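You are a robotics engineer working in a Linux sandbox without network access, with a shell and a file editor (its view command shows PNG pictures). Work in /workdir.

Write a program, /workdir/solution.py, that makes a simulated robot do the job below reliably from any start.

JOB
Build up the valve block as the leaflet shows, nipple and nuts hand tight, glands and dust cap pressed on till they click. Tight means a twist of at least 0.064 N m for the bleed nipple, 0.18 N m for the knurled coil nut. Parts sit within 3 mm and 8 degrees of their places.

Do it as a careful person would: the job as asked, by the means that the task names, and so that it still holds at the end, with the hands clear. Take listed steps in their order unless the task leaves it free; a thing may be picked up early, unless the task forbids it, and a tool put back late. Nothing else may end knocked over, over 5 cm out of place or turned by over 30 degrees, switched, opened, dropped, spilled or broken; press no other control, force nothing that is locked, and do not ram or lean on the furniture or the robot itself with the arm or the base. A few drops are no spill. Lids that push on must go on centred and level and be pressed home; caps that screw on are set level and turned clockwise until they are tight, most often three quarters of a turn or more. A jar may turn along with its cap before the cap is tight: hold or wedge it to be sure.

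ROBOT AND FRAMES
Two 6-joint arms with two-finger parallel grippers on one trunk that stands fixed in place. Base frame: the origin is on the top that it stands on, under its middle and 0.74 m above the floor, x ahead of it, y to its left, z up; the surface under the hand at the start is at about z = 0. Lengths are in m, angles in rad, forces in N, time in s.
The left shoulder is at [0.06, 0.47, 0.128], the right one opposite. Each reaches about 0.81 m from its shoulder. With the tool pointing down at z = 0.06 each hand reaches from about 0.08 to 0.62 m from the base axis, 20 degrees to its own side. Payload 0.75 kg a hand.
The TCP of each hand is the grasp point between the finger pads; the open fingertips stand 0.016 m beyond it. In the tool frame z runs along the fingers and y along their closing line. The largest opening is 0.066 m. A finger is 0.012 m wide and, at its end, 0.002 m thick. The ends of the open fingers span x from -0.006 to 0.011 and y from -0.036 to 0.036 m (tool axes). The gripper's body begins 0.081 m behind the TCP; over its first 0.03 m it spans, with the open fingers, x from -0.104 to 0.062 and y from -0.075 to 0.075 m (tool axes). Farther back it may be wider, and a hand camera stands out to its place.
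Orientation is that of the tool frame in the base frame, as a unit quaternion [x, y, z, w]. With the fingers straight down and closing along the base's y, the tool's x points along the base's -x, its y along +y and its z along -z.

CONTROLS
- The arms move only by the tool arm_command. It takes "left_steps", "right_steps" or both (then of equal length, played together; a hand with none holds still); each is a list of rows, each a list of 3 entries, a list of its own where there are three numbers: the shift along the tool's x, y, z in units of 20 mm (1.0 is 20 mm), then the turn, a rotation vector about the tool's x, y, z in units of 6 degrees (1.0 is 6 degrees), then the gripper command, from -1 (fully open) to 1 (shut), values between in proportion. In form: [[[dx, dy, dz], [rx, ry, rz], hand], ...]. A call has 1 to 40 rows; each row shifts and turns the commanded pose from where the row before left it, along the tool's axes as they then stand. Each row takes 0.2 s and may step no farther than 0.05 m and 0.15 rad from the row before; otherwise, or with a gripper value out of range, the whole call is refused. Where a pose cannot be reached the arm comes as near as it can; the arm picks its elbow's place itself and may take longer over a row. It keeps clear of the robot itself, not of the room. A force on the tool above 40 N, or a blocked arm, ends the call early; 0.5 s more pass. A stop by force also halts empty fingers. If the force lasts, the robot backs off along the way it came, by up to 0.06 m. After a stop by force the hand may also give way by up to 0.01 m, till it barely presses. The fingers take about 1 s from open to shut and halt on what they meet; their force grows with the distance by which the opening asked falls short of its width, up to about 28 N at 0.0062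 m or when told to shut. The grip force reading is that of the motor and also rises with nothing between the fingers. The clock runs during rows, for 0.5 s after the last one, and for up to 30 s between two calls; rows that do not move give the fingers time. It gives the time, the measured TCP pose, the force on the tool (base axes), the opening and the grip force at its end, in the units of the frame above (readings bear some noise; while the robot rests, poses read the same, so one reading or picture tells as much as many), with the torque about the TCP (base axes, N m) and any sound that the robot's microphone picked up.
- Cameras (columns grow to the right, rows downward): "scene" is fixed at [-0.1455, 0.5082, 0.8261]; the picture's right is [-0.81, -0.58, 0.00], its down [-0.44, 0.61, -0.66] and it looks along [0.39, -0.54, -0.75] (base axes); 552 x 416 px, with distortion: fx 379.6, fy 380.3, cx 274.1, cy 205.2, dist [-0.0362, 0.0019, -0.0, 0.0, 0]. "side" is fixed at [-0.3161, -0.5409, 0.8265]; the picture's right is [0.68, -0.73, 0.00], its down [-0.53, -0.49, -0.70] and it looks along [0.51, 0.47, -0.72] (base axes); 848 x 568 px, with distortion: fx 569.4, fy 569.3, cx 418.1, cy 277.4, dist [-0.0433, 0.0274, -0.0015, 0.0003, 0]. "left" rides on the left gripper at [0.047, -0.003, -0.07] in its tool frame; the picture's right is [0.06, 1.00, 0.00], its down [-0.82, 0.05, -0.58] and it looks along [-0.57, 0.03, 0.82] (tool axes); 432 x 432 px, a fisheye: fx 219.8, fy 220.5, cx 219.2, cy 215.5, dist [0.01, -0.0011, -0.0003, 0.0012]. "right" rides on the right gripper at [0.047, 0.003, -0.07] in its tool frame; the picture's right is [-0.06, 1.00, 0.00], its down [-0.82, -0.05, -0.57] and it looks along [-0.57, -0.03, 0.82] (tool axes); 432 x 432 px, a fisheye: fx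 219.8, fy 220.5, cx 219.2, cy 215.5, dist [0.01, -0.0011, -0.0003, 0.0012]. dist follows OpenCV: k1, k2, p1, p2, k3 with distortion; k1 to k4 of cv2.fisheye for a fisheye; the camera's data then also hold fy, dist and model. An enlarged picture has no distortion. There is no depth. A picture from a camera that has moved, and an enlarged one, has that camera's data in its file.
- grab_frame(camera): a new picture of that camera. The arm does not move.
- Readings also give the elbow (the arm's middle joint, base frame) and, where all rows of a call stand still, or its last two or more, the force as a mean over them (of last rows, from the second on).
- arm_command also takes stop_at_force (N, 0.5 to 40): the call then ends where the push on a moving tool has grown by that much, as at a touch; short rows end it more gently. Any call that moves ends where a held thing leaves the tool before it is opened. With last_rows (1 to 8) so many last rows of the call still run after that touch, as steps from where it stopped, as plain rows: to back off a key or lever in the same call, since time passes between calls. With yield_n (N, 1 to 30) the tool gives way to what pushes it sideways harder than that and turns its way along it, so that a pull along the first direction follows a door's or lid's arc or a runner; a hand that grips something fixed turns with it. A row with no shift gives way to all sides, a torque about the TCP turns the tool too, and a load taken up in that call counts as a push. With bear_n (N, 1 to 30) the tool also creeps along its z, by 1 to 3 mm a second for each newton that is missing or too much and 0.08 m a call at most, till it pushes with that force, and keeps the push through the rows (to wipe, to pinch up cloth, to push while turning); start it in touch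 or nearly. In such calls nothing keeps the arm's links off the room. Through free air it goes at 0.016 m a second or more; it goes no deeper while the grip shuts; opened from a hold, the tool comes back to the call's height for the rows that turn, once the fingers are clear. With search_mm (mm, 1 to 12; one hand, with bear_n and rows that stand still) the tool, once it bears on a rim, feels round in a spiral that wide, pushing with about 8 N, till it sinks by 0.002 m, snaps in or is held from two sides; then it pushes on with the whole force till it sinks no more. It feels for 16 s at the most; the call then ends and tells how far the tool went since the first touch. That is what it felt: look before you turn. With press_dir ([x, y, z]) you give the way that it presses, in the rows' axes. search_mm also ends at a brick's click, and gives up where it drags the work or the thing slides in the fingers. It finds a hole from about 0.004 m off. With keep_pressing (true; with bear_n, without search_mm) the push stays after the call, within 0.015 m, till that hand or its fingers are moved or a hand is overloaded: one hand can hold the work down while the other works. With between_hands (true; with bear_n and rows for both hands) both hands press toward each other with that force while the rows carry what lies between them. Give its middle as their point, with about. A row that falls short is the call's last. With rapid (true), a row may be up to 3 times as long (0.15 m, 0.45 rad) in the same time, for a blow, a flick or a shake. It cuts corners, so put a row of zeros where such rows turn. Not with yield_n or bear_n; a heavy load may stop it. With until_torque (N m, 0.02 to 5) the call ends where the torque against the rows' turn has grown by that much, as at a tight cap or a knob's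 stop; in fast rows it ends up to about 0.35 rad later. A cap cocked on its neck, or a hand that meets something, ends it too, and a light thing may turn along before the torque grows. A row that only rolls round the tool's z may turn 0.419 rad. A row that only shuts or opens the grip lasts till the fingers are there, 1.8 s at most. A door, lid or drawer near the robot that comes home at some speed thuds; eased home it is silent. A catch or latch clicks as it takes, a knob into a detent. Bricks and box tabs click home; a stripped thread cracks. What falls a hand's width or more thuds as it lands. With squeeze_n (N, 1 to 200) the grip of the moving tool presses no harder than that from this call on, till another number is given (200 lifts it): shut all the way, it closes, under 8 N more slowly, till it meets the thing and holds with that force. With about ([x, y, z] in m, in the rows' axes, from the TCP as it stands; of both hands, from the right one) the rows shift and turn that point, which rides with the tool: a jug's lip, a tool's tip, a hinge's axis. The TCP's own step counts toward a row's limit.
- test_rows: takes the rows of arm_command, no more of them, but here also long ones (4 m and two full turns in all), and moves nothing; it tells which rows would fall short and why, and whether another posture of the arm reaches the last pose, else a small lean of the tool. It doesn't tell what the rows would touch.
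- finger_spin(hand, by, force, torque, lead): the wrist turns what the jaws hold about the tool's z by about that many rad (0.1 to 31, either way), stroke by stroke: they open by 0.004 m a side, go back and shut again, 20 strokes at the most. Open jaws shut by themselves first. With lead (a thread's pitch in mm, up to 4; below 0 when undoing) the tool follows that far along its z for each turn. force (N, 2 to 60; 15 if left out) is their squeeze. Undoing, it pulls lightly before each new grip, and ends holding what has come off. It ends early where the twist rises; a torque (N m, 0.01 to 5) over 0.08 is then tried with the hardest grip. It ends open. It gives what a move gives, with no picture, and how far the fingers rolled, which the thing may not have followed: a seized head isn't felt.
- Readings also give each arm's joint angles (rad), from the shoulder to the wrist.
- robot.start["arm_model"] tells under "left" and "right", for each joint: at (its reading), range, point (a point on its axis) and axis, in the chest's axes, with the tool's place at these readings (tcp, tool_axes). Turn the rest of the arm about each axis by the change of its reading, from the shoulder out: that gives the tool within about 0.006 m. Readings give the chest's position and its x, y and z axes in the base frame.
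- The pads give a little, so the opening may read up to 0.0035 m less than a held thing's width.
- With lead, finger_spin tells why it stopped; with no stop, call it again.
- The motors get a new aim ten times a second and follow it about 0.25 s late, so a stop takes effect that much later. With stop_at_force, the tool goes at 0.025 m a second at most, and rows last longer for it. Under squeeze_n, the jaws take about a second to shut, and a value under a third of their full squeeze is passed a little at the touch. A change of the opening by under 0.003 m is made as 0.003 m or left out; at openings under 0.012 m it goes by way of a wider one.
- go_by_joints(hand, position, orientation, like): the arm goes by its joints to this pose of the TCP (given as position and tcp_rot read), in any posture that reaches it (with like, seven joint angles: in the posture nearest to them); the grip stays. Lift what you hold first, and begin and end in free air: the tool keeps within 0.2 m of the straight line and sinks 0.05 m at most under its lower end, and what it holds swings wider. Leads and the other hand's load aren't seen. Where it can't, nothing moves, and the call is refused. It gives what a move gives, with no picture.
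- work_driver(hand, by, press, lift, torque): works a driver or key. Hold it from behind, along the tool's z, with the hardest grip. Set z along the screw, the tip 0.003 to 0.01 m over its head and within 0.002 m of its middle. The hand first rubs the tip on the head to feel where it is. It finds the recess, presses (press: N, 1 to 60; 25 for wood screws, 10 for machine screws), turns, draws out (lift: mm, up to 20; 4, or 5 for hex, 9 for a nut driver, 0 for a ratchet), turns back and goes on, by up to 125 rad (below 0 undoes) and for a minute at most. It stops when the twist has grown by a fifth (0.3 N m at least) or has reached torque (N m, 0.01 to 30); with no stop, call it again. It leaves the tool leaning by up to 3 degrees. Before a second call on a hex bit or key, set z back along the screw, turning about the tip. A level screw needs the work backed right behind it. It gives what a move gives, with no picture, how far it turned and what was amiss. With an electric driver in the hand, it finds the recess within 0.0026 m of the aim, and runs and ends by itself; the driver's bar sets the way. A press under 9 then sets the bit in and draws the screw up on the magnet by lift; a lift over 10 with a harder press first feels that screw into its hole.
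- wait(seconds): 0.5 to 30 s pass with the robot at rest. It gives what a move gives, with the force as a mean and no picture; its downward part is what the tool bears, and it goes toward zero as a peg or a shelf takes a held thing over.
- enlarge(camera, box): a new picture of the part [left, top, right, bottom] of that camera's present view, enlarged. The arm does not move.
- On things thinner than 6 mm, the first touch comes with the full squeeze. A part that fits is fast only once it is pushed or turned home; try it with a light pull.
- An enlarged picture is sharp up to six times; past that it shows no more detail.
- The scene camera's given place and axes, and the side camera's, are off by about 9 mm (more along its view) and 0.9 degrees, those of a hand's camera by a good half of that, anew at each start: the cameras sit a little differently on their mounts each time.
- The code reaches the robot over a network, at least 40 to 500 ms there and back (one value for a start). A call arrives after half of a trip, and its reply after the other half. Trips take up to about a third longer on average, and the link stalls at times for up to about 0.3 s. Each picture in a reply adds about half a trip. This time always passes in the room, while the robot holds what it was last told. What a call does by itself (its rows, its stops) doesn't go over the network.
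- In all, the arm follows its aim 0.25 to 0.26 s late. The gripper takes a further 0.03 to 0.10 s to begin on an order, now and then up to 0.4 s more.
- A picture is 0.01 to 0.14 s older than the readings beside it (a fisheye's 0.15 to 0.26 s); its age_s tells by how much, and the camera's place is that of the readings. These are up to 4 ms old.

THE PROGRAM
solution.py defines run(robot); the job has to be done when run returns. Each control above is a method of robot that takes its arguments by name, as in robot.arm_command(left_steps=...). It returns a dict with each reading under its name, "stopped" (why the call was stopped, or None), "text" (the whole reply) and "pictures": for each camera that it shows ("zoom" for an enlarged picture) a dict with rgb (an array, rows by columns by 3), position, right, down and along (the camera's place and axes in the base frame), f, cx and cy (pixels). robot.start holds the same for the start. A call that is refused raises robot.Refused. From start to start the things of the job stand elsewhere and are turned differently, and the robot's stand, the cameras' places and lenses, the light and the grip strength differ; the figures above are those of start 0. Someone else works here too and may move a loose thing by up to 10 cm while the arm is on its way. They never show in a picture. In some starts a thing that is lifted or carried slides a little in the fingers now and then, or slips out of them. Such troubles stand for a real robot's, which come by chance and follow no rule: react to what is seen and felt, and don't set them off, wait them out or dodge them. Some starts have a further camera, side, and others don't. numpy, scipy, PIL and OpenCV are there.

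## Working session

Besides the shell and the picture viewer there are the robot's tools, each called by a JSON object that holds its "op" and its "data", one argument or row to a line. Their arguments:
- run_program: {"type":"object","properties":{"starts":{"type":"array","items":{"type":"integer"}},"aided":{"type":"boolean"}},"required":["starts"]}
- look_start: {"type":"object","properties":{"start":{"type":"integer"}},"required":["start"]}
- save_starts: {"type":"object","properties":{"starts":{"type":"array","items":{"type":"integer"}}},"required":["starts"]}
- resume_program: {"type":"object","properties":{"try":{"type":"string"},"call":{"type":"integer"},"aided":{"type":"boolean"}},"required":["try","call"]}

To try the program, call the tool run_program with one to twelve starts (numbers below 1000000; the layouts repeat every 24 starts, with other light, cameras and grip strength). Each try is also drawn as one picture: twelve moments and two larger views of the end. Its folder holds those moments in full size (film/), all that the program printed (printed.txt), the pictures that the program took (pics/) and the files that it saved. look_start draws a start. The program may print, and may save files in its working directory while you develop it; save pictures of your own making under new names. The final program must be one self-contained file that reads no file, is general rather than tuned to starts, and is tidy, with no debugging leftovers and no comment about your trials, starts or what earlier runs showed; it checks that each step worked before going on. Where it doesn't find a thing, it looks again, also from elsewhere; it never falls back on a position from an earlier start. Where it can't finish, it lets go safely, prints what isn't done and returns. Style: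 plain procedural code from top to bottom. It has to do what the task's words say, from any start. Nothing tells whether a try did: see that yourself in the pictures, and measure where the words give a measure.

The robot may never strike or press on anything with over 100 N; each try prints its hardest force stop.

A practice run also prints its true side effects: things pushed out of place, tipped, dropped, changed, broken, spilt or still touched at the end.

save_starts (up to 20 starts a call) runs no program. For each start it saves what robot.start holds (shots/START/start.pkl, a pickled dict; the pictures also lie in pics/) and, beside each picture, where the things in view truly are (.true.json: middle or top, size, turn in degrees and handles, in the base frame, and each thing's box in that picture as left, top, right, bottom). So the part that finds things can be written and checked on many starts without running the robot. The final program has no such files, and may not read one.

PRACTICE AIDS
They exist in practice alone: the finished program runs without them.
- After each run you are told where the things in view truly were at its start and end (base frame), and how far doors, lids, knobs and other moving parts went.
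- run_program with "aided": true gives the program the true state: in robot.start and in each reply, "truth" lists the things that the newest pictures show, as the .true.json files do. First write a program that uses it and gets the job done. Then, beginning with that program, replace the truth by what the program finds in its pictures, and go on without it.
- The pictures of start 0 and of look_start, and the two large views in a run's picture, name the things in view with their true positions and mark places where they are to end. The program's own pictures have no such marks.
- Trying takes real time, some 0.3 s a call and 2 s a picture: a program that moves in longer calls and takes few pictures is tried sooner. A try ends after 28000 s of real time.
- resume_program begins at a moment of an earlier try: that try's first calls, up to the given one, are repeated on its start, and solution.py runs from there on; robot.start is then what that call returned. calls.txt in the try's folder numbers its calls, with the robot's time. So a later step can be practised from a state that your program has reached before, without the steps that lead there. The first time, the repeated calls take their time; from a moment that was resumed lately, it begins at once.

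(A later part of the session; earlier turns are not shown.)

```bash
cd /workdir; cat src/a_geom.py src/b_arm.py
```

```text
"""Builds up the disconnect valve block as its leaflet shows.

Each hand camera is first calibrated on the block. The parts are then looked for on the
table and fitted in the leaflet's order. Every part is measured where it stands, again in
the fingers and once more in its place. Lengths are in m, unless a table says mm.
"""
import re

import cv2
import numpy as np
from scipy.spatial.transform import Rotation

MM = 0.001
HANDS = ('left', 'right')

# The block's frame lies on the table under its middle, x toward the nipple, y toward the tubes.
BLOCK_HALF = (0.086, 0.050)
BLOCK_TOP = 0.050
TUBE_TOP = 0.102
BORES = [(-0.056, -0.025), (-0.002, -0.025)]
PORTS = [(0.056, -0.025)]
TUBES = [(-0.058, 0.025), (0.0, 0.025), (0.058, 0.025)]

# Sizes in mm from a part's own foot. outline and hole: radius and height of its corners; rings:
# further visible circles; rest: height of its foot where it is laid out; tips: height of the fingertips
# when it is held, width: its width there; mouth and seat: height of its foot over the table when
# it first meets its place and when it is home; squeeze: the grip in N.
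KINDS = {
    'piston': dict(outline=[(14, 0), (14.8, 0.8), (14.8, 17.2), (14, 18), (6, 18), (6, 48.5), (4.5, 50)],
                   rings=[(14.8, 6.5), (14.8, 9.5)],
                   rest=0, tips=35, width=12, mouth=50, seat=18, squeeze=200, places=BORES),
    'gland': dict(outline=[(14.5, 0), (14.5, 8), (19.1, 8), (19.1, 16), (18.1, 17)], hole=[(6.5, 0), (6.5, 17)],
                  rest=0, tips=9.5, width=38, mouth=68, seat=43.3, squeeze=200, places=BORES),
    'nipple': dict(outline=[(5, 0), (5, 9), (7, 9), (7, 20), (6.1, 21), (3.1, 21), (3.1, 24.6), (4.2, 27),
                            (4.2, 28.5), (2.45, 32)],
                   rest=21, tips=11.5, width=14, mouth=50, seat=41, squeeze=24, places=PORTS),
    'cap': dict(outline=[(7.2, 0), (7.2, 12), (5.5, 15)],
                rest=0, tips=4, width=14.4, mouth=73, seat=62.3, squeeze=12, places=PORTS),
    'plunger': dict(outline=[(2.5, 0), (5.1, 4.5), (5.1, 45.1), (4.2, 46)], rings=[(5.1, 30), (5.1, 32)],
                    rest=12, tips=34, width=10.2, mouth=102, seat=66, squeeze=200, places=TUBES),
    'seal': dict(outline=[(13, 0), (14, 1), (14, 4), (13, 5)], hole=[(9.3, 0), (8.5, 0.8), (8.5, 4.2), (9.3, 5)],
                 rest=30, tips=-1, width=28, mouth=102, seat=50.5, squeeze=12, places=TUBES),
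    'coil': dict(outline=[(17.6, 0), (19.1, 1.5), (19.1, 38.5), (17.6, 40)],
                 hole=[(9.5, 0), (8.3, 1.2), (8.3, 38.8), (9.5, 40)],
                 rest=0, tips=22, width=38, mouth=102, seat=55, squeeze=200, places=TUBES),
    'nut': dict(outline=[(13, 0), (13, 20.5), (11.5, 22)],
                rest=0, tips=4, width=26, mouth=102, seat=95, squeeze=200, places=TUBES),
}

# pitch in mm; turn: rad from the thread's start till it is nearly home; twist: N m that count as
# tight, with a margin; flats: rad between the ways to grip it; tips: the fingertips' height in mm.
THREADS = {
    'nipple': dict(pitch=1.0, turn=35, twist=0.12, flats=np.pi / 3, tips=54.5),
    'nut': dict(pitch=1.5, turn=18, twist=0.21, flats=0.01, tips=101.5),
}
CLICKING = ('gland', 'cap')
COIL_TURN = np.radians(2)   # a coil is set this far round, since its nut takes it back a little
LABEL = np.radians(62)          # how far a coil's label reaches to either side, opposite the connector

ARM = {}
WORLD = {}


class Trouble(Exception):
    """A step could not be done."""


# ---------------------------------------------------------------- frames

def rot(vector):
    return cv2.Rodrigues(np.asarray(vector, float))[0]


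def rot_z(angle):
    return rot([0, 0, angle])


def rotvec(matrix):
    return Rotation.from_matrix(matrix).as_rotvec()


def frame(axes, place):
    pose = np.eye(4)
    pose[:3, :3] = axes
    pose[:3, 3] = place
    return pose


def upright(place, yaw=0.0):
    return frame(rot_z(yaw), place)


def inverse(pose):
    return frame(pose[:3, :3].T, -pose[:3, :3].T @ pose[:3, 3])


def apply(pose, points):
    return np.asarray(points) @ pose[:3, :3].T + pose[:3, 3]


def nudged(pose, change):
    return pose @ frame(rot(change[3:]), change[:3])


def shifted(pose, shift):
    return frame(pose[:3, :3], pose[:3, 3] + shift)


def turned(pose, centre, angle):
    return upright(centre, angle) @ upright(-centre) @ pose


def yaw_of(pose):
    return np.arctan2(pose[1, 0] - pose[0, 1], pose[0, 0] + pose[1, 1])


def tilt_of(pose):
    return np.arccos(np.clip(pose[2, 2], -1, 1))


def wrap(angle, period=2 * np.pi):
    return (angle + period / 2) % period - period / 2


def squared_up(columns):
    u, _, vt = np.linalg.svd(np.array(columns, float).T)
    return u @ vt


# ---------------------------------------------------------------- arms

JOINTS = [0, 1, 3, 4, 5, 6]
SLIDING = np.array([2.5, 11, 7, 2, 3, 2.5]) * 0.001     # how far a moving joint trails its aim, rad
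STICKING = np.array([3, 13, 10, 3, 8, 4]) * 0.001       # how far off its aim a joint may rest, rad
STIFFNESS = np.array([43, 265, 227, 10.4, 37, 10.4])    # N m per rad
PAD = np.array([0.003, 0, 0.016])                       # between the fingertips, in the tool frame
WRIST = 0.2                                             # from the TCP back to the wrist's middle
STRETCH = 0.588                                         # from the shoulder to the wrist at the most
FULLY_OPEN = 0.066
RAIL = np.array([(x, y, -0.09) for x in (-0.045, 0, 0.038) for y in np.linspace(-0.075, 0.075, 5)])


def learn_arms(start):
    chest = np.array(start['chest position'])
    for hand in HANDS:
        model = start['arm_model'][hand]
        axes = np.array(model['axis'])[JOINTS]
        points = np.array(model['point'])[JOINTS] + chest
        tool = frame(squared_up(model['tool_axes']), np.array(model['tcp']) + chest)
        lens = start['pictures'][hand]
        zero = np.array(model['at'])[JOINTS]
        ARM[hand] = dict(zero=zero, axes=axes / np.linalg.norm(axes, axis=1)[:, None], points=points, tool=tool,
                         limits=np.array(model['range'])[JOINTS], shoulder=points[1], side=np.sign(points[1][1]),
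                         lens=lens, mount=inverse(tool) @ camera_pose(lens), error=np.zeros(12),
                         q=zero, aim=zero, drift=np.zeros(6), opening=FULLY_OPEN, reply=start, unsure=True)


def forward(hand, q):
    """Gives the tool's pose as it is read at the joint angles q, and its Jacobian."""
    arm = ARM[hand]
    pose = np.eye(4)
    axes, points = np.empty((6, 3)), np.empty((6, 3))
    for i in range(6):
        axes[i] = pose[:3, :3] @ arm['axes'][i]
        points[i] = apply(pose, arm['points'][i])
        turn = rot(arm['axes'][i] * (q[i] - arm['zero'][i]))
        pose = pose @ frame(turn, arm['points'][i] - turn @ arm['points'][i])
    pose = pose @ arm['tool']
    return pose, np.vstack([np.cross(axes, pose[:3, 3] - points).T, axes.T])


def pose_gap(goal, pose):
    return np.r_[goal[:3, 3] - pose[:3, 3], rotvec(goal[:3, :3] @ pose[:3, :3].T)]


def backward(hand, goal, q):
    """Gives the joint angles near q at which the tool's pose reads as goal."""
    q = np.array(q, float)
    for _ in range(30):
        pose, jacobian = forward(hand, q)
        step = np.linalg.solve(jacobian.T @ jacobian + 1e-6 * np.eye(6), jacobian.T @ pose_gap(goal, pose))
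        q += step * min(1, 0.4 / max(np.abs(step).max(), 1e-9))
        q[2] = max(q[2], 0.2)
        if np.abs(step).max() < 1e-5:
            break
    return q


def true_tool(hand, q=None):
    arm = ARM[hand]
    return forward(hand, (arm['q'] if q is None else q) + arm['error'][:6])[0]


def true_mount(hand):
    return nudged(ARM[hand]['mount'], ARM[hand]['error'][6:])


def bearing(hand, place):
    way = np.asarray(place)[:2] - ARM[hand]['shoulder'][:2]
    return np.arctan2(way[1], way[0])


def heading_of(tool):
    return np.arctan2(-tool[0, 1], tool[1, 1])


def roll_of(hand, pose):
    """Gives how far the tool is turned about the vertical, out of the arm's own plane."""
    return wrap(heading_of(pose) - bearing(hand, apply(pose, [0, 0, -WRIST])))


def tool_axes(yaw, lean=0.0):
    """Gives the axes of a tool that points down, leant about its closing line."""
    return rot_z(yaw) @ np.diag([-1.0, 1, -1]) @ rot([0, lean, 0])


def joints_for(hand, pose, near=None):
    """Gives the joint readings at which the tool truly has this pose."""
    arm = ARM[hand]
    if near is None:
        near = [-arm['side'] * bearing(hand, pose[:3, 3]), 0.2, 1.5, 0, 1.4, arm['side'] * roll_of(hand, pose)]
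    return backward(hand, pose, near + arm['error'][:6]) - arm['error'][:6]


def reach_left(hand, pose):
    """Gives the room left before the arm is stretched, meets its own base or is wound up at the wrist, in m."""
    shoulder = ARM[hand]['shoulder']
    stretch = np.linalg.norm(apply(pose, [0, 0, -WRIST]) - shoulder)
    rail = apply(pose, RAIL)
    folded = np.linalg.norm(rail[:, :2] - shoulder[:2], axis=1) - np.where(rail[:, 2] < 0.16, 0.108, 0.085)
    return min(STRETCH - stretch, stretch - 0.125, folded.min(), (2.85 - abs(roll_of(hand, pose))) * 0.1)


def within_reach(hand, pose):
    """Gives the pose, drawn toward the shoulder as far as the arm's length needs."""
    way = apply(pose, [0, 0, -WRIST]) - ARM[hand]['shoulder']
    most = np.sqrt(max((STRETCH - 0.001) ** 2 - way[2] ** 2, 0.01))
    return shifted(pose, np.r_[way[:2] * min(0, most / np.hypot(*way[:2]) - 1), 0])


def take_reply(hand, reply):
    arm = ARM[hand]
    read = frame(Rotation.from_quat(reply[hand + '_tcp_rot']).as_matrix(), reply[hand + '_position'])
    q = np.array(reply[hand + '_joint angles'])[JOINTS]
    pose, jacobian = forward(hand, q)
    weights = 1 / np.array([0.00006] * 3 + [0.0008] * 3)
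    system = np.vstack([jacobian * weights[:, None], np.eye(6) / 0.0004])
    arm['q'] = q + np.linalg.lstsq(system, np.r_[pose_gap(read, pose) * weights, np.zeros(6)], rcond=None)[0]
    arm['reply'] = reply


def sag(hand, q):
    """Gives by how much the joints come to rest beyond their aims under the arm's weight."""
    lever = -forward(hand, q)[1][2]
    return np.array([0, 0.05 * lever[1] - 0.006, 0.035 * lever[2], 0, 0, 0]) + ARM[hand]['drift']


def fix_aim(robot, hand):
    """Makes the pose that the rows count from known again. The hand must be in free air."""
    arm = ARM[hand]
    aim = arm['q'] - sag(hand, arm['q'])
    pose = forward(hand, aim)[0]
    try:
        take_reply(hand, robot.go_by_joints(hand=hand, position=pose[:3, 3].tolist(),
                                            orientation=Rotation.from_matrix(pose[:3, :3]).as_quat().tolist(),
                                            like=arm['reply'][hand + '_joint angles']))
    except robot.Refused:
        return
    arm['aim'] = aim
    arm['unsure'] = False


def rows_for(hand, aims, longest=0.046, widest=0.14):
    """Turns joint aims into rows. Gives them with the aim that each one ends at."""
    arm = ARM[hand]
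    grip = 1 - 2 * arm['opening'] / FULLY_OPEN
    rows, passed, last = [], [], arm['aim']
    pose = forward(hand, last)[0]
    for aim in aims:
        gap = pose_gap(forward(hand, aim)[0], pose)
        turn = max(np.linalg.norm(gap[3:]), np.abs(aim - last).max())
        count = int(max(np.linalg.norm(gap[:3]) / longest, turn / widest)) + 1
        for between in np.linspace(last, aim, count + 1)[1:]:
            after = forward(hand, between)[0]
            step = inverse(pose) @ after
            rows.append([(step[:3, 3] / 0.02).tolist(), (rotvec(step[:3, :3]) / np.radians(6)).tolist(), grip])
            passed.append(between)
            pose = after
        last = aim
    return rows, passed


def play(robot, hand, aims, opening=None, **options):
    """Sends joint aims as rows."""
    arm = ARM[hand]
    if opening is not None:
        arm['opening'] = float(np.clip(opening, 0, FULLY_OPEN))
    rows, passed = rows_for(hand, aims)
    for first in range(0, len(rows), 40):
        reply = robot.arm_command(**{hand + '_steps': rows[first:first + 40]}, **options)
        take_reply(hand, reply)
        WORLD['clicked'] |= bool(re.search('heard:.*(snap|click)', reply['text']))
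        arm['aim'] = passed[first:first + 40][-1]
        if reply['stopped'] or 'out of reach' in reply['text']:
            arm['unsure'] = True
        if reply['stopped']:
            arm['aim'] = arm['q'] - sag(hand, arm['q'])
            raise Trouble(reply['stopped'])


def allowed(robot, hand, pose):
    """Asks the robot whether it would take the tool to this pose and a little nearer to its shoulder."""
    arm = ARM[hand]
    inward = arm['shoulder'][:2] - pose[:2, 3]
    middle = [0.24, 0.25 * arm['side'], 0.22]
    poses = [frame(tool_axes(bearing(hand, middle) + roll_of(hand, pose)), middle),
             within_reach(hand, shifted(pose, [0, 0, 0.1])), shifted(pose, np.r_[0.008 * inward / np.hypot(*inward), 0])]
    rows = rows_for(hand, [joints_for(hand, pose) for pose in poses], 0.2, 0.6)[0]
    text = robot.test_rows(**{hand + '_steps': rows})['text']
    short = re.search(r'fall short: row ([\d, ]+)', text)
    numbers = [int(number) for number in re.findall(r'\d+', short.group(1))] if short else [0]
    return numbers[-1] < len(rows) or numbers[0] < len(rows) - 1 and 'another posture' in text


def straight(hand, start, end, pace=0.03):
    """Gives joint angles from start to end that keep the TCP on a straight line."""
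    a, b = forward(hand, start)[0], forward(hand, end)[0]
    turn = max(np.abs(end - start).max(), np.linalg.norm(pose_gap(b, a)[3:]))
    count = int(max(np.linalg.norm(b[:3, 3] - a[:3, 3]) / pace, turn / 0.115)) + 2
    evenly = np.arange(1, count + 1) / count
    way, bend = [], 0
    for share in evenly - 0.5 * np.sin(2 * np.pi * evenly) / (2 * np.pi) * min(1, 6 / count):
        guess = start + (end - start) * share
        pose = frame(forward(hand, guess)[0][:3, :3], a[:3, 3] + (b[:3, 3] - a[:3, 3]) * share)
        way.append(backward(hand, pose, guess + bend))
        bend = way[-1] - guess
    return way


def follow(robot, hand, way, push=0.0, opening=None, **options):
    """Moves through the joint angles of way, ahead of weight and friction, bearing down with push N."""
    aims, last = [], ARM[hand]['q']
    moving = np.zeros(6)
    for q in way:
        moving = np.clip(moving + (q - last) / 0.003, -1, 1)
        load = -forward(hand, q)[1][2] * push / STIFFNESS
        aims.append(q - sag(hand, q) + SLIDING * np.clip(moving + load / 0.003, -1, 1) + load)
        last = q
    play(robot, hand, aims, opening, **options)


def go(robot, hand, pose, pace=0.03, **options):
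    """Moves the tool straight to a pose nearby."""
    q = ARM[hand]['q']
    follow(robot, hand, straight(hand, q, joints_for(hand, pose, q), pace), **options)


def shiver(robot, hand, goal, joints):
    """Frees these joints from friction with a fading shiver about goal, and learns how far off they rest."""
    arm = ARM[hand]
    middle = np.where(joints, goal - sag(hand, goal), arm['aim'])
    swings = [middle + STICKING * joints * size * (-1) ** i for i, size in enumerate(np.linspace(2.0, 0.6, 12))]
    play(robot, hand, swings + [middle])
    note('shiver', hand=hand, q=arm['q'], middle=middle, goal=goal, joints=joints)
    arm['drift'] = np.clip(arm['drift'] + (arm['q'] - goal) * joints * [0.5, 0.7, 0.7, 0.5, 0.5, 0.5], -0.03, 0.03)


def miss_of(hand, goal, point):
    return apply(true_tool(hand), point) - apply(true_tool(hand, goal), point)


def settle(robot, hand, goal, point, aside, above, tries=3):
    """Brings a point of the tool to within so much of where it is at the joint angles goal."""
    for _ in range(tries):
        miss = miss_of(hand, goal, point)
        if np.hypot(*miss[:2]) < aside and abs(miss[2]) < above:
            break
        shiver(robot, hand, goal, np.ones(6))


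def creep(robot, hand, goal, point, aside, above, tries=4):
    """Does the same without shivering, by moving the aims on by what is missing."""
    arm = ARM[hand]
    for _ in range(tries):
        miss = miss_of(hand, goal, point)
        if np.hypot(*miss[:2]) < aside and abs(miss[2]) < above:
            break
        missing = goal - arm['q']
        way = np.sign(missing) * (np.abs(missing) > 0.002)
        ahead = goal - sag(hand, goal) + SLIDING * way
        onward = arm['aim'] + 0.7 * missing * np.abs(way)
        play(robot, hand, [np.where((ahead - onward) * way > 0, ahead, onward)] * 2)


def point_speeds(hand, q, point):
    """Gives where a point of the tool is and how it moves with each joint."""
    pose, jacobian = forward(hand, q + ARM[hand]['error'][:6])
    lever = pose[:3, :3] @ point
    return pose[:3, 3] + lever, jacobian[:3] + np.cross(jacobian[3:].T, lever).T


def swung_to(hand, q, point, height):
    """Gives the joint angles at which the shoulder alone has brought a point of the tool to this height."""
    q = q.copy()
    for _ in range(3):
        place, speeds = point_speeds(hand, q, point)
        q[1] += (height - place[2]) / speeds[2, 1]
    return q


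def take_aim(robot, hand, point, spot, allowed_miss):
    """Bends the wrist till the shoulder alone would bring a point of the tool down on spot."""
    arm = ARM[hand]
    for attempt in range(9):
        place, speeds = point_speeds(hand, swung_to(hand, arm['q'], point, spot[2]), point)
        missing = (spot - place)[:2]
        if np.linalg.norm(missing) < allowed_miss + 0.00005 * attempt:
            break
        goal = arm['q'].copy()
        goal[3:5] += np.linalg.solve(speeds[:2, 3:5], missing)
        shiver(robot, hand, goal, np.array([0, 0, 0, 1, 1, 0]))
    note('aim', tries=attempt, missing=missing)


def ease(robot, hand):
    """Takes back whatever the hand presses with."""
    q = ARM[hand]['q']
    play(robot, hand, [q - sag(hand, q)] * 2)


def bear_down(robot, hand, force):
    """Presses straight down with about this force, or pulls up if it is below zero."""
    q = ARM[hand]['q']
    load = -forward(hand, q)[1][2] / STIFFNESS * force
    rest = q - sag(hand, q) + SLIDING * np.sign(load) * (np.abs(load) > 0.001)
    play(robot, hand, [rest + load * share for share in (0.3, 0.55, 0.75, 0.9, 1, 1)])


def set_fingers(robot, hand, opening, **options):
    play(robot, hand, [ARM[hand]['aim']], opening, **options)
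    return ARM[hand]['reply'][hand + '_opening']
```

```bash
cd /workdir; cat src/c_vision.py src/d_room.py
```

```text
# ---------------------------------------------------------------- pictures

def camera_pose(picture):
    return frame(squared_up([picture['right'], picture['down'], picture['along']]), picture['position'])


def project(picture, points):
    """Gives the pixels of points that are given in the camera's frame."""
    middle = [picture['cx'], picture['cy']]
    if picture.get('model') == 'fisheye':
        off = np.hypot(points[:, 0], points[:, 1]) + 1e-12
        angle = np.arctan2(off, points[:, 2])
        bent = angle * np.polyval([*picture['dist'][3::-1], 1], angle ** 2)
        return points[:, :2] * (bent / off)[:, None] * [picture['f'], picture['fy']] + middle
    return picture['f'] * points[:, :2] / np.maximum(points[:, 2:], 1e-4) + middle


def inside(picture, pixels, border=3):
    size = np.array(picture['rgb'].shape[1::-1])
    return ((pixels > border) & (pixels < size - 1 - border)).all(axis=-1)


def unhidden(picture, pixels):
    """Tells which pixels lie in the picture and beside the fingers."""
    seen = inside(picture, pixels)
    u, v = np.round(pixels[seen]).astype(int).T
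    seen[seen] = picture['fingers'][v, u] == 0
    return seen


def finger_outline(gap):
    """Gives the corners of the finger on the tool's +y side, for jaws that are gap apart."""
    corners = [(9, 0, 16), (-2, 0, 16), (9, 2.5, 16), (-2, 2.5, 16), (14, 2, -10), (14, 14.5, -10),
               (-15, 3, -20), (-15, 18, -20), (18, 5, -45), (18, 28, -45), (-20, 5, -45), (-20, 28, -45)]
    return np.array(corners) * MM + [0, gap / 2, 0]


def photograph(robot, hand, box):
    """Takes an enlarged picture and adds the camera's true pose and a mask of the fingers to it."""
    arm = ARM[hand]
    picture = dict(robot.enlarge(camera=hand, box=[int(round(b)) for b in box])['pictures']['zoom'])
    arm['q'] = backward(hand, camera_pose(picture) @ inverse(arm['mount']), arm['q'])
    picture['q'] = arm['q']
    picture['pose'] = true_tool(hand) @ true_mount(hand)
    picture['soft'] = cv2.GaussianBlur(np.sqrt(picture['rgb'].astype(np.float32)) * 16, (0, 0), 0.9)
    picture['fingers'] = np.zeros(picture['rgb'].shape[:2], np.uint8)
    for side in (1, -1):
        corners = finger_outline(arm['reply'][hand + '_opening']) * [1, side, 1]
        pixels = np.clip(project(picture, apply(inverse(true_mount(hand)), corners)), -9000, 9000)
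        cv2.fillConvexPoly(picture['fingers'], cv2.convexHull(pixels.astype(np.int32)), 1)
    return picture


def photograph_around(robot, hand, points, margin):
    """Takes an enlarged picture that holds these points with a margin round them."""
    local = apply(inverse(true_tool(hand) @ true_mount(hand)), points)
    pixels = project(ARM[hand]['lens'], local)
    low, high = pixels.min(axis=0), pixels.max(axis=0)
    half = (high - low).max() / 2 + margin * ARM[hand]['lens']['f'] / np.linalg.norm(local, axis=1).mean()
    half = np.clip(half, 40, 150)
    middle = np.clip((low + high) / 2, half, np.array(ARM[hand]['lens']['rgb'].shape[1::-1]) - half)
    return photograph(robot, hand, np.r_[middle - half, middle + half])


# An edge model is a function of the eye's place. It gives points on the edges that can be
# seen from there, with the edges' directions, in the thing's own frame.

def circle(x, y, z, radius, count=40):
    angle = np.arange(count) * 2 * np.pi / count
    return (np.c_[x + radius * np.cos(angle), y + radius * np.sin(angle), np.full(count, z)],
            np.c_[-np.sin(angle), np.cos(angle), np.zeros(count)])


def segment(start, end, count=8):
    start, end = np.array(start, float), np.array(end, float)
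    shares = (np.arange(count) + 0.5) / count
    return start + shares[:, None] * (end - start), np.tile((end - start) / np.linalg.norm(end - start), (count, 1))


def flanks(x, y, low, high, radius, eye, count=8):
    way = eye[:2] - [x, y]
    facing, spread = np.arctan2(way[1], way[0]), np.arccos(min(radius / np.linalg.norm(way), 1))
    return [segment([x + radius * np.cos(a), y + radius * np.sin(a), low],
                    [x + radius * np.cos(a), y + radius * np.sin(a), high], count)
            for a in (facing + spread, facing - spread)]


def hidden(points, eye, posts):
    """Tells which points lie behind upright tubes (x, y, low, high, radius, bore)."""
    behind = np.zeros(len(points), bool)
    way = eye - points
    for x, y, low, high, radius, bore in posts:
        enter, leave = np.sort(np.clip((np.array([[low], [high]]) - points[:, 2]) / (way[:, 2] + 1e-12), 0, 1), axis=0)
        off = points[:, :2] - [x, y]
        nearest = np.clip(-(off * way[:, :2]).sum(1) / ((way[:, :2] ** 2).sum(1) + 1e-12), enter, leave)
        least, first, last = [np.linalg.norm(off + at[:, None] * way[:, :2], axis=1) for at in (nearest, enter, leave)]
        behind |= (leave > enter + 1e-4) & (least < radius) & (np.maximum(first, last) > bore)
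    return behind


def visible(edges, eye, posts):
    points, directions = np.vstack([e[0] for e in edges]), np.vstack([e[1] for e in edges])
    seen = ~hidden(points, eye, posts)
    return points[seen], directions[seen]


def posts_of(kind, foot=(0, 0, 0), grown=-0.00015):
    outline = np.array(KINDS[kind]['outline']) * MM
    bores, heights = np.array(KINDS[kind].get('hole', [(0, 0)])).T * MM
    return [(foot[0], foot[1], foot[2] + a[1], foot[2] + b[1], min(a[0], b[0]) + grown,
             np.interp([a[1], b[1]], heights, bores).max() - grown)
            for a, b in zip(outline, outline[1:]) if b[1] > a[1]]


def key_edges(kind, eye):
    """Gives the edges that show how a part is turned: the nipple's hexagon, the coil's connector and label."""
    if kind == 'coil':
        corners = np.array([(7, 18.5, 36), (7, 28.8, 36), (-7, 28.8, 36), (-7, 18.5, 36)]) * MM
        label = [rot_z(side * LABEL) @ np.array([(0, 0), (-19.1, -19.1), (3, 24)]) * MM for side in (-1, 1)]
        return [segment(a, b) for a, b in [*zip(corners, corners[1:]), *[ends.T for ends in label]]]
    edges = []
    if kind == 'nipple':
        for facing in np.arange(6) * np.pi / 3:
            turn = rot_z(facing) * MM
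            edges.append(segment(turn @ [7, -4, 20], turn @ [7, 4, 20], 6))
            edges.append(segment(turn @ [6.1, -3.5, 21], turn @ [6.1, 3.5, 21], 4))
            if (turn.T @ eye)[0] > 0.01 * MM:
                edges.append(segment(turn @ [7, -4, 9], turn @ [7, 4, 9], 6))
                edges += [segment(turn @ [7, y, 9], turn @ [7, y, 20], 4) for y in (-4.04, 4.04)]
    return edges


def part_model(kind, sunk=-1.0, keyed=True):
    """Gives the edge model of a part that is hidden up to sunk over its foot."""
    outline = [c for c in KINDS[kind]['outline'] if kind != 'nipple' or not 6 < c[0] < 8]
    outline, rings = np.array(outline) * MM, np.array(KINDS[kind].get('hole', []) + KINDS[kind].get('rings', [])) * MM

    def model(eye):
        edges = [circle(0, 0, z, radius, 24 + int(radius / 0.0008)) for radius, z in [*outline, *rings]]
        for a, b in zip(outline, outline[1:]):
            if a[0] == b[0] and b[1] - a[1] > 0.003:
                edges += flanks(0, 0, a[1], b[1], a[0], eye, 3 + int((b[1] - a[1]) / 0.003))
        points, directions = visible(edges + (key_edges(kind, eye) if keyed else []), eye, posts_of(kind))
        return points[points[:, 2] > sunk], directions[points[:, 2] > sunk]
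    return model


def block_model(eye):
    """Gives the edges of the block that the parts fitted so far leave in sight."""
    x, y = BLOCK_HALF
    corners = [(-x, -y, BLOCK_TOP), (x, -y, BLOCK_TOP), (x, y, BLOCK_TOP), (-x, y, BLOCK_TOP)]
    edges = [segment(corners[i - 1], corners[i], 40 if i % 2 else 24) for i in range(4)]
    edges += [circle(*bore, BLOCK_TOP, 0.0155) for bore in BORES] + [circle(*PORTS[0], BLOCK_TOP, 0.0056, 20)]
    posts = []
    for tube in TUBES:
        edges += [circle(*tube, TUBE_TOP - 0.0002, 0.0055, 24)]
        edges += flanks(*tube, BLOCK_TOP + 0.005, TUBE_TOP - 0.003, 0.008, eye)
        posts.append((*tube, BLOCK_TOP, TUBE_TOP - 0.0007, 0.0077, 0))
    for kind, place in WORLD['fitted']:
        posts += posts_of(kind, (*place, KINDS[kind]['seat'] * MM), 0.001)
    return visible(edges, eye, posts)


def edge_normals(picture, pose, points, directions):
    pixels = project(picture, apply(pose, points))
    along = project(picture, apply(pose, points + 1e-4 * directions)) - pixels
    along /= np.linalg.norm(along, axis=1)[:, None] + 1e-12
    return pixels, np.c_[-along[:, 1], along[:, 0]]


def find_edges(picture, pixels, normals, reach):
    """Looks for an edge within reach across each pixel. Gives where it is and whether there is one."""
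    steps = np.arange(-reach - 1, reach + 1.01, 0.5)
    along = np.c_[-normals[:, 1], normals[:, 0]]
    profile = 0
    for aside in (-1.5, 0, 1.5):
        grid = ((pixels + aside * along)[:, None] + steps[None, :, None] * normals[:, None]).astype(np.float32)
        profile = profile + cv2.remap(picture['soft'], grid[..., 0], grid[..., 1], cv2.INTER_LINEAR,
                                      borderMode=cv2.BORDER_REPLICATE) / 3
    steps, slope = steps[1:-1], np.sqrt(((profile[:, 2:] - profile[:, :-2]) ** 2).mean(2))
    peaks = np.zeros_like(slope)
    peaks[:, 1:-1] = slope[:, 1:-1] * ((slope[:, 1:-1] >= slope[:, :-2]) & (slope[:, 1:-1] > slope[:, 2:]))
    liking = np.minimum(peaks, 25) ** 0.7 * np.exp(-0.5 * (steps / (0.6 * reach)) ** 2)
    best, rows = np.clip(liking.argmax(1), 1, len(steps) - 2), np.arange(len(pixels))
    a, b, c = slope[rows, best - 1], slope[rows, best], slope[rows, best + 1]
    offset = steps[best] + 0.25 * np.clip((a - c) / np.minimum(a - 2 * b + c, -1e-6), -1, 1)
    return pixels + offset[:, None] * normals, peaks[rows, best] > 2.5


def edge_maps(soft, full=8.0, spread=3):
    """Gives, for twelve directions across an edge, how clearly such an edge lies near each pixel."""
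    across_x, across_y = cv2.Sobel(soft, cv2.CV_32F, 1, 0) / 8, cv2.Sobel(soft, cv2.CV_32F, 0, 1) / 8
    maps = []
    for angle in np.arange(12) * np.pi / 12:
        cos, sin = np.float32(np.cos(angle)), np.float32(np.sin(angle))
        across = np.linalg.norm(across_x * cos + across_y * sin, axis=2)
        along = np.linalg.norm(across_y * cos - across_x * sin, axis=2)
        clear = cv2.dilate(np.clip((across - 2 * along) / full, 0, 1), np.ones((spread, spread)))
        maps.append(cv2.GaussianBlur(clear, (0, 0), 1.2))
    return maps


def edges_of(picture):
    if 'edges' not in picture:
        picture['edges'] = edge_maps(picture['soft'])
    return picture['edges']


def direction_bins(normals):
    return np.round(np.arctan2(normals[:, 1], normals[:, 0]) / np.pi * 12).astype(int) % 12


def best_shift(picture, pose, model, reach):
    """Slides the model's edges over the picture. Gives the shift in pixels at which they match best."""
    pixels, normals = edge_normals(picture, pose, *model(inverse(pose)[:3, 3]))
    seen = unhidden(picture, pixels)
    maps = [np.pad(m, reach) for m in edges_of(picture)]
    match = np.zeros((2 * reach + 1, 2 * reach + 1), np.float32)
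    for (u, v), k in zip(np.round(pixels[seen]).astype(int), direction_bins(normals[seen])):
        match += maps[k][v:v + 2 * reach + 1, u:u + 2 * reach + 1]
    return np.array(np.unravel_index(match.argmax(), match.shape)[::-1]) - reach


def slid(picture, pose, model, reach, ways):
    """Moves a pose (in the camera's frame) along two of its own directions to the best match."""
    for _ in range(2):
        middle = model(inverse(pose)[:3, 3])[0].mean(axis=0)
        pixels = project(picture, apply(pose, np.vstack([middle, middle + np.array(ways) * MM])))
        amounts = np.linalg.solve((pixels[1:] - pixels[0]).T, best_shift(picture, pose, model, reach))
        pose = pose @ upright(amounts @ np.array(ways) * MM)
        reach = min(reach, 12)
    return pose


def fit(picture, pose, model, doubt, reaches=(6, 4, 3, 2, 2), expected=None):
    """Fits a pose (in the camera's frame) to the edges. Gives it and the share of edges that agree.

    doubt tells how far the pose may lie from the expected one, along and about its own axes.
    """
    expected = pose if expected is None else expected
    prior = np.diag(1 / np.array(doubt) ** 2)
    share = 0.0
    for reach in reaches:
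        points, directions = model(inverse(pose)[:3, 3])
        pixels, normals = edge_normals(picture, pose, points, directions)
        seen = unhidden(picture, pixels)
        if seen.sum() < 15:
            return pose, 0.0
        found, there = find_edges(picture, pixels[seen], normals[seen], reach)
        points, normals, found = points[seen][there], normals[seen][there], found[there]
        for narrowing in (1, 1.5, 2, 2.5):
            misses = [((project(picture, apply(nudged(pose, change), points)) - found) * normals).sum(1)
                      for change in np.vstack([np.zeros(6), np.eye(6) * 1e-5])]
            jacobian = (np.array(misses[1:]) - misses[0]).T / 1e-5
            weights = 1 / (1 + (misses[0] / max(0.5, reach * 0.4 / narrowing)) ** 2) ** 2
            away = inverse(expected) @ pose
            pull = jacobian.T @ (weights * misses[0]) + prior @ np.r_[away[:3, 3], rotvec(away[:3, :3])]
            pose = nudged(pose, -np.linalg.solve(jacobian.T @ (jacobian * weights[:, None]) + prior, pull))
        share = (np.abs(misses[0]) < 1.0).sum() / seen.sum()
    return pose, share


def top_view(picture, layer, height, corner, size, step):
    """Redraws a layer of the picture as seen from straight above, true for things at this height."""
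    x, y = np.meshgrid(corner[0] + np.arange(size[0]) * step, corner[1] + np.arange(size[1]) * step)
    local = apply(inverse(picture['pose']), np.c_[x.ravel(), y.ravel(), np.full(x.size, height)])
    grid = project(picture, local).astype(np.float32).reshape(*x.shape, 2)
    return cv2.remap(layer, grid[..., 0], grid[..., 1], cv2.INTER_LINEAR)


# ---------------------------------------------------------------- keeping clear

MAST = (np.array([0, 0, 0.087]), np.array([-0.163, 0, 0.571]))
CARRY = 0.128       # a thing or fingertip at this height passes over everything on the table


def box_points(xs, ys, zs, step=14):
    grid = np.meshgrid(*[np.linspace(a, b, int((b - a) / step) + 2) for a, b in (xs, ys)], zs)
    return np.stack(grid, axis=-1).reshape(-1, 3) * MM


BODY = np.vstack([box_points((-28, 28), (-75, 75), (-72, -111)), box_points((-106, -42), (-24, 24), (-88, -150)),
                  box_points((42, 63), (-20, 20), (-56, -95)), box_points((-35, 35), (-35, 35), (-150, -210), 30)])


def hand_points(gap):
    corners = finger_outline(gap)
    finger = np.vstack([corners] + [corners[a] + (corners[b] - corners[a]) * share for share in (0.25, 0.5, 0.75)
                                    for a, b in ((2, 5), (3, 7), (5, 9), (7, 11), (2, 3), (5, 7), (2, 7))])
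    return np.vstack([finger, finger * [1, -1, 1], BODY])


def standing_things(leave_out=(), skip=None):
    """Gives all that stands on the table or the block as cylinders (x, y, top, radius)."""
    things = [(0, 0, 0.045, 0.047), (0, 0, 0.1, 0.036)]
    for hand in HANDS:
        things += [(*ARM[hand]['shoulder'][:2], 0.02, 0.105), (*ARM[hand]['shoulder'][:2], 0.16, 0.055)]
    things += WORLD['racks']
    for part in WORLD['parts']:
        if part is not skip:
            things += [(x, y, high, radius) for x, y, _, high, radius, _ in posts_of(part['kind'], part['foot'], 0.001)]
            if part['kind'] == 'coil':
                things.append((*part['foot'][:2], 0.036, 0.03))
    if 'block' in WORLD:
        posts = [(*tube, 0, TUBE_TOP, 0.008, 0) for tube in TUBES]
        for kind, place in WORLD['fitted']:
            posts += posts_of(kind, (*place, KINDS[kind]['seat'] * MM), 0.001)
        things += [(*apply(WORLD['block'], [x, y, 0])[:2], high, radius)
                   for x, y, _, high, radius, _ in posts if (x, y) not in leave_out]
    return np.array(things)


def clearance(points, things, over_block=False):
    """Gives how near the points come to the things, the block, the mast and the leaflet."""
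    middle = points.mean(axis=0)
    near = things[(things[:, 2] > points[:, 2].min() - 0.03)
                  & (np.linalg.norm(things[:, :2] - middle[:2], axis=1) < things[:, 3] + 0.2)]
    way = MAST[1] - MAST[0]
    along = np.clip((points - MAST[0]) @ way / (way @ way), 0, 1)
    least = np.linalg.norm(points - MAST[0] - along[:, None] * way, axis=1).min() - 0.026
    low = points[points[:, 2] < 0.19]
    if len(near) and len(low):
        aside = np.hypot(low[:, None, 0] - near[:, 0], low[:, None, 1] - near[:, 1]) - near[:, 3]
        least = min(least, np.maximum(aside, low[:, None, 2] - near[:, 2]).min())
    if 'block' in WORLD:
        x, y, z = apply(inverse(WORLD['block']), points).T
        if not over_block:
            least = min(least, np.max([abs(x) - BLOCK_HALF[0], abs(y) - BLOCK_HALF[1], z - BLOCK_TOP], axis=0).min(),
                        np.max([abs(x) - 0.117, abs(y) - 0.043, z - 0.009], axis=0).min())
        x, y, z = apply(inverse(WORLD['block'] @ WORLD['leaflet']), points).T
        least = min(least, np.max([0.89 * (0.45 * z - y) - 0.005, abs(x) - 0.22, z - 0.29], axis=0).min())
    return least


def discomfort(room):
    """Turns a clearance into a cost that is nil from 25 mm on and steep under 5 mm."""
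    return max(0, 0.025 - room) / 0.025 + max(0, 0.005 - room) / 0.001


def travel(robot, hand, goal, hanging=0.0, opening=None):
    """Moves up, across and down to goal by the clearest of a few ways. hanging: a load's depth under the tips."""
    arm = ARM[hand]
    if arm['unsure']:
        go(robot, hand, within_reach(hand, shifted(true_tool(hand), [0, 0, 0.02])))
        fix_aim(robot, hand)
    here, things = true_tool(hand), standing_things()
    points = hand_points(max(arm['reply'][hand + '_opening'], opening or 0))

    def raised(pose):
        return within_reach(hand, shifted(pose, [0, 0, max(0, CARRY + hanging - apply(pose, PAD)[2])]))

    corners = [arm['q'], joints_for(hand, raised(here), arm['q']), joints_for(hand, raised(goal))]
    corners.append(joints_for(hand, goal, corners[2]))
    a, b = true_tool(hand, corners[1]), true_tool(hand, corners[2])
    detours = [[]]
    for x in (0.2, 0.25):
        for y in (0.1, 0.22):
            for share in (0, 0.5, 1):
                place = [x, y * arm['side'], max(a[2, 3], b[2, 3])]
                roll = roll_of(hand, a) + share * (roll_of(hand, b) - roll_of(hand, a))
                detours.append([joints_for(hand, frame(tool_axes(bearing(hand, place) + roll), place))])
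    best = None
    for detour in detours:
        stops = [corners[1], *detour, corners[2]]
        across = [q for start, end in zip(stops, stops[1:]) for q in straight(hand, start, end)]
        rooms = [clearance(apply(true_tool(hand, q), points), things) for q in across]
        shortfall = min(0.008, rooms[0], rooms[-1]) - min(rooms)
        if best is None or shortfall < best[0]:
            best = shortfall, across
        if shortfall < 0.002:
            break
    way = straight(hand, corners[0], corners[1], 0.015) if np.abs(corners[1] - corners[0]).max() > 0.01 else []
    way += best[1]
    if np.abs(corners[3] - corners[2]).max() > 0.001:
        way += straight(hand, corners[2], corners[3], 0.02)
    follow(robot, hand, way, opening=opening)


def viewpoint(hand, spot, height, aside, liked=None):
    """Gives a clear tool pose whose camera looks down on spot from this height and so far from aside."""
    things, points = standing_things(), hand_points(FULLY_OPEN)
    heading = bearing(hand, spot)
    roll = roll_of(hand, true_tool(hand)) if liked is None else wrap(liked - heading)
    choices = []
    for yaw in heading + np.r_[roll, np.arange(-2.7, 2.71, 0.3)]:
        axes = tool_axes(yaw)
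        eye = np.r_[np.asarray(spot)[:2], 0] + rot_z(yaw) @ [-aside, 0, height]
        wanted = frame(axes, eye - axes @ ARM[hand]['mount'][:3, 3])
        pose = within_reach(hand, wanted)
        cramped = reach_left(hand, pose) < 0 or np.linalg.norm(pose[:2, 3] - ARM[hand]['shoulder'][:2]) < 0.15
        cost = discomfort(clearance(apply(pose, points), things)) + 30 * np.linalg.norm(pose[:3, 3] - wanted[:3, 3])
        choices.append((cost + 0.2 * abs(roll_of(hand, pose) - roll) + 50 * cramped, pose))
    return min(choices, key=lambda choice: choice[0])[1]


def park(robot, hand):
    place = [0.24, 0.41 * ARM[hand]['side'], 0.27]
    roll = np.clip(roll_of(hand, true_tool(hand)), -1, 1)
    travel(robot, hand, frame(tool_axes(bearing(hand, place) + roll), place))


def make_way(robot, hand):
    """Takes the other hand aside before this one works."""
    if WORLD.get('busy') not in (None, hand):
        park(robot, WORLD['busy'])
    WORLD['busy'] = hand
```

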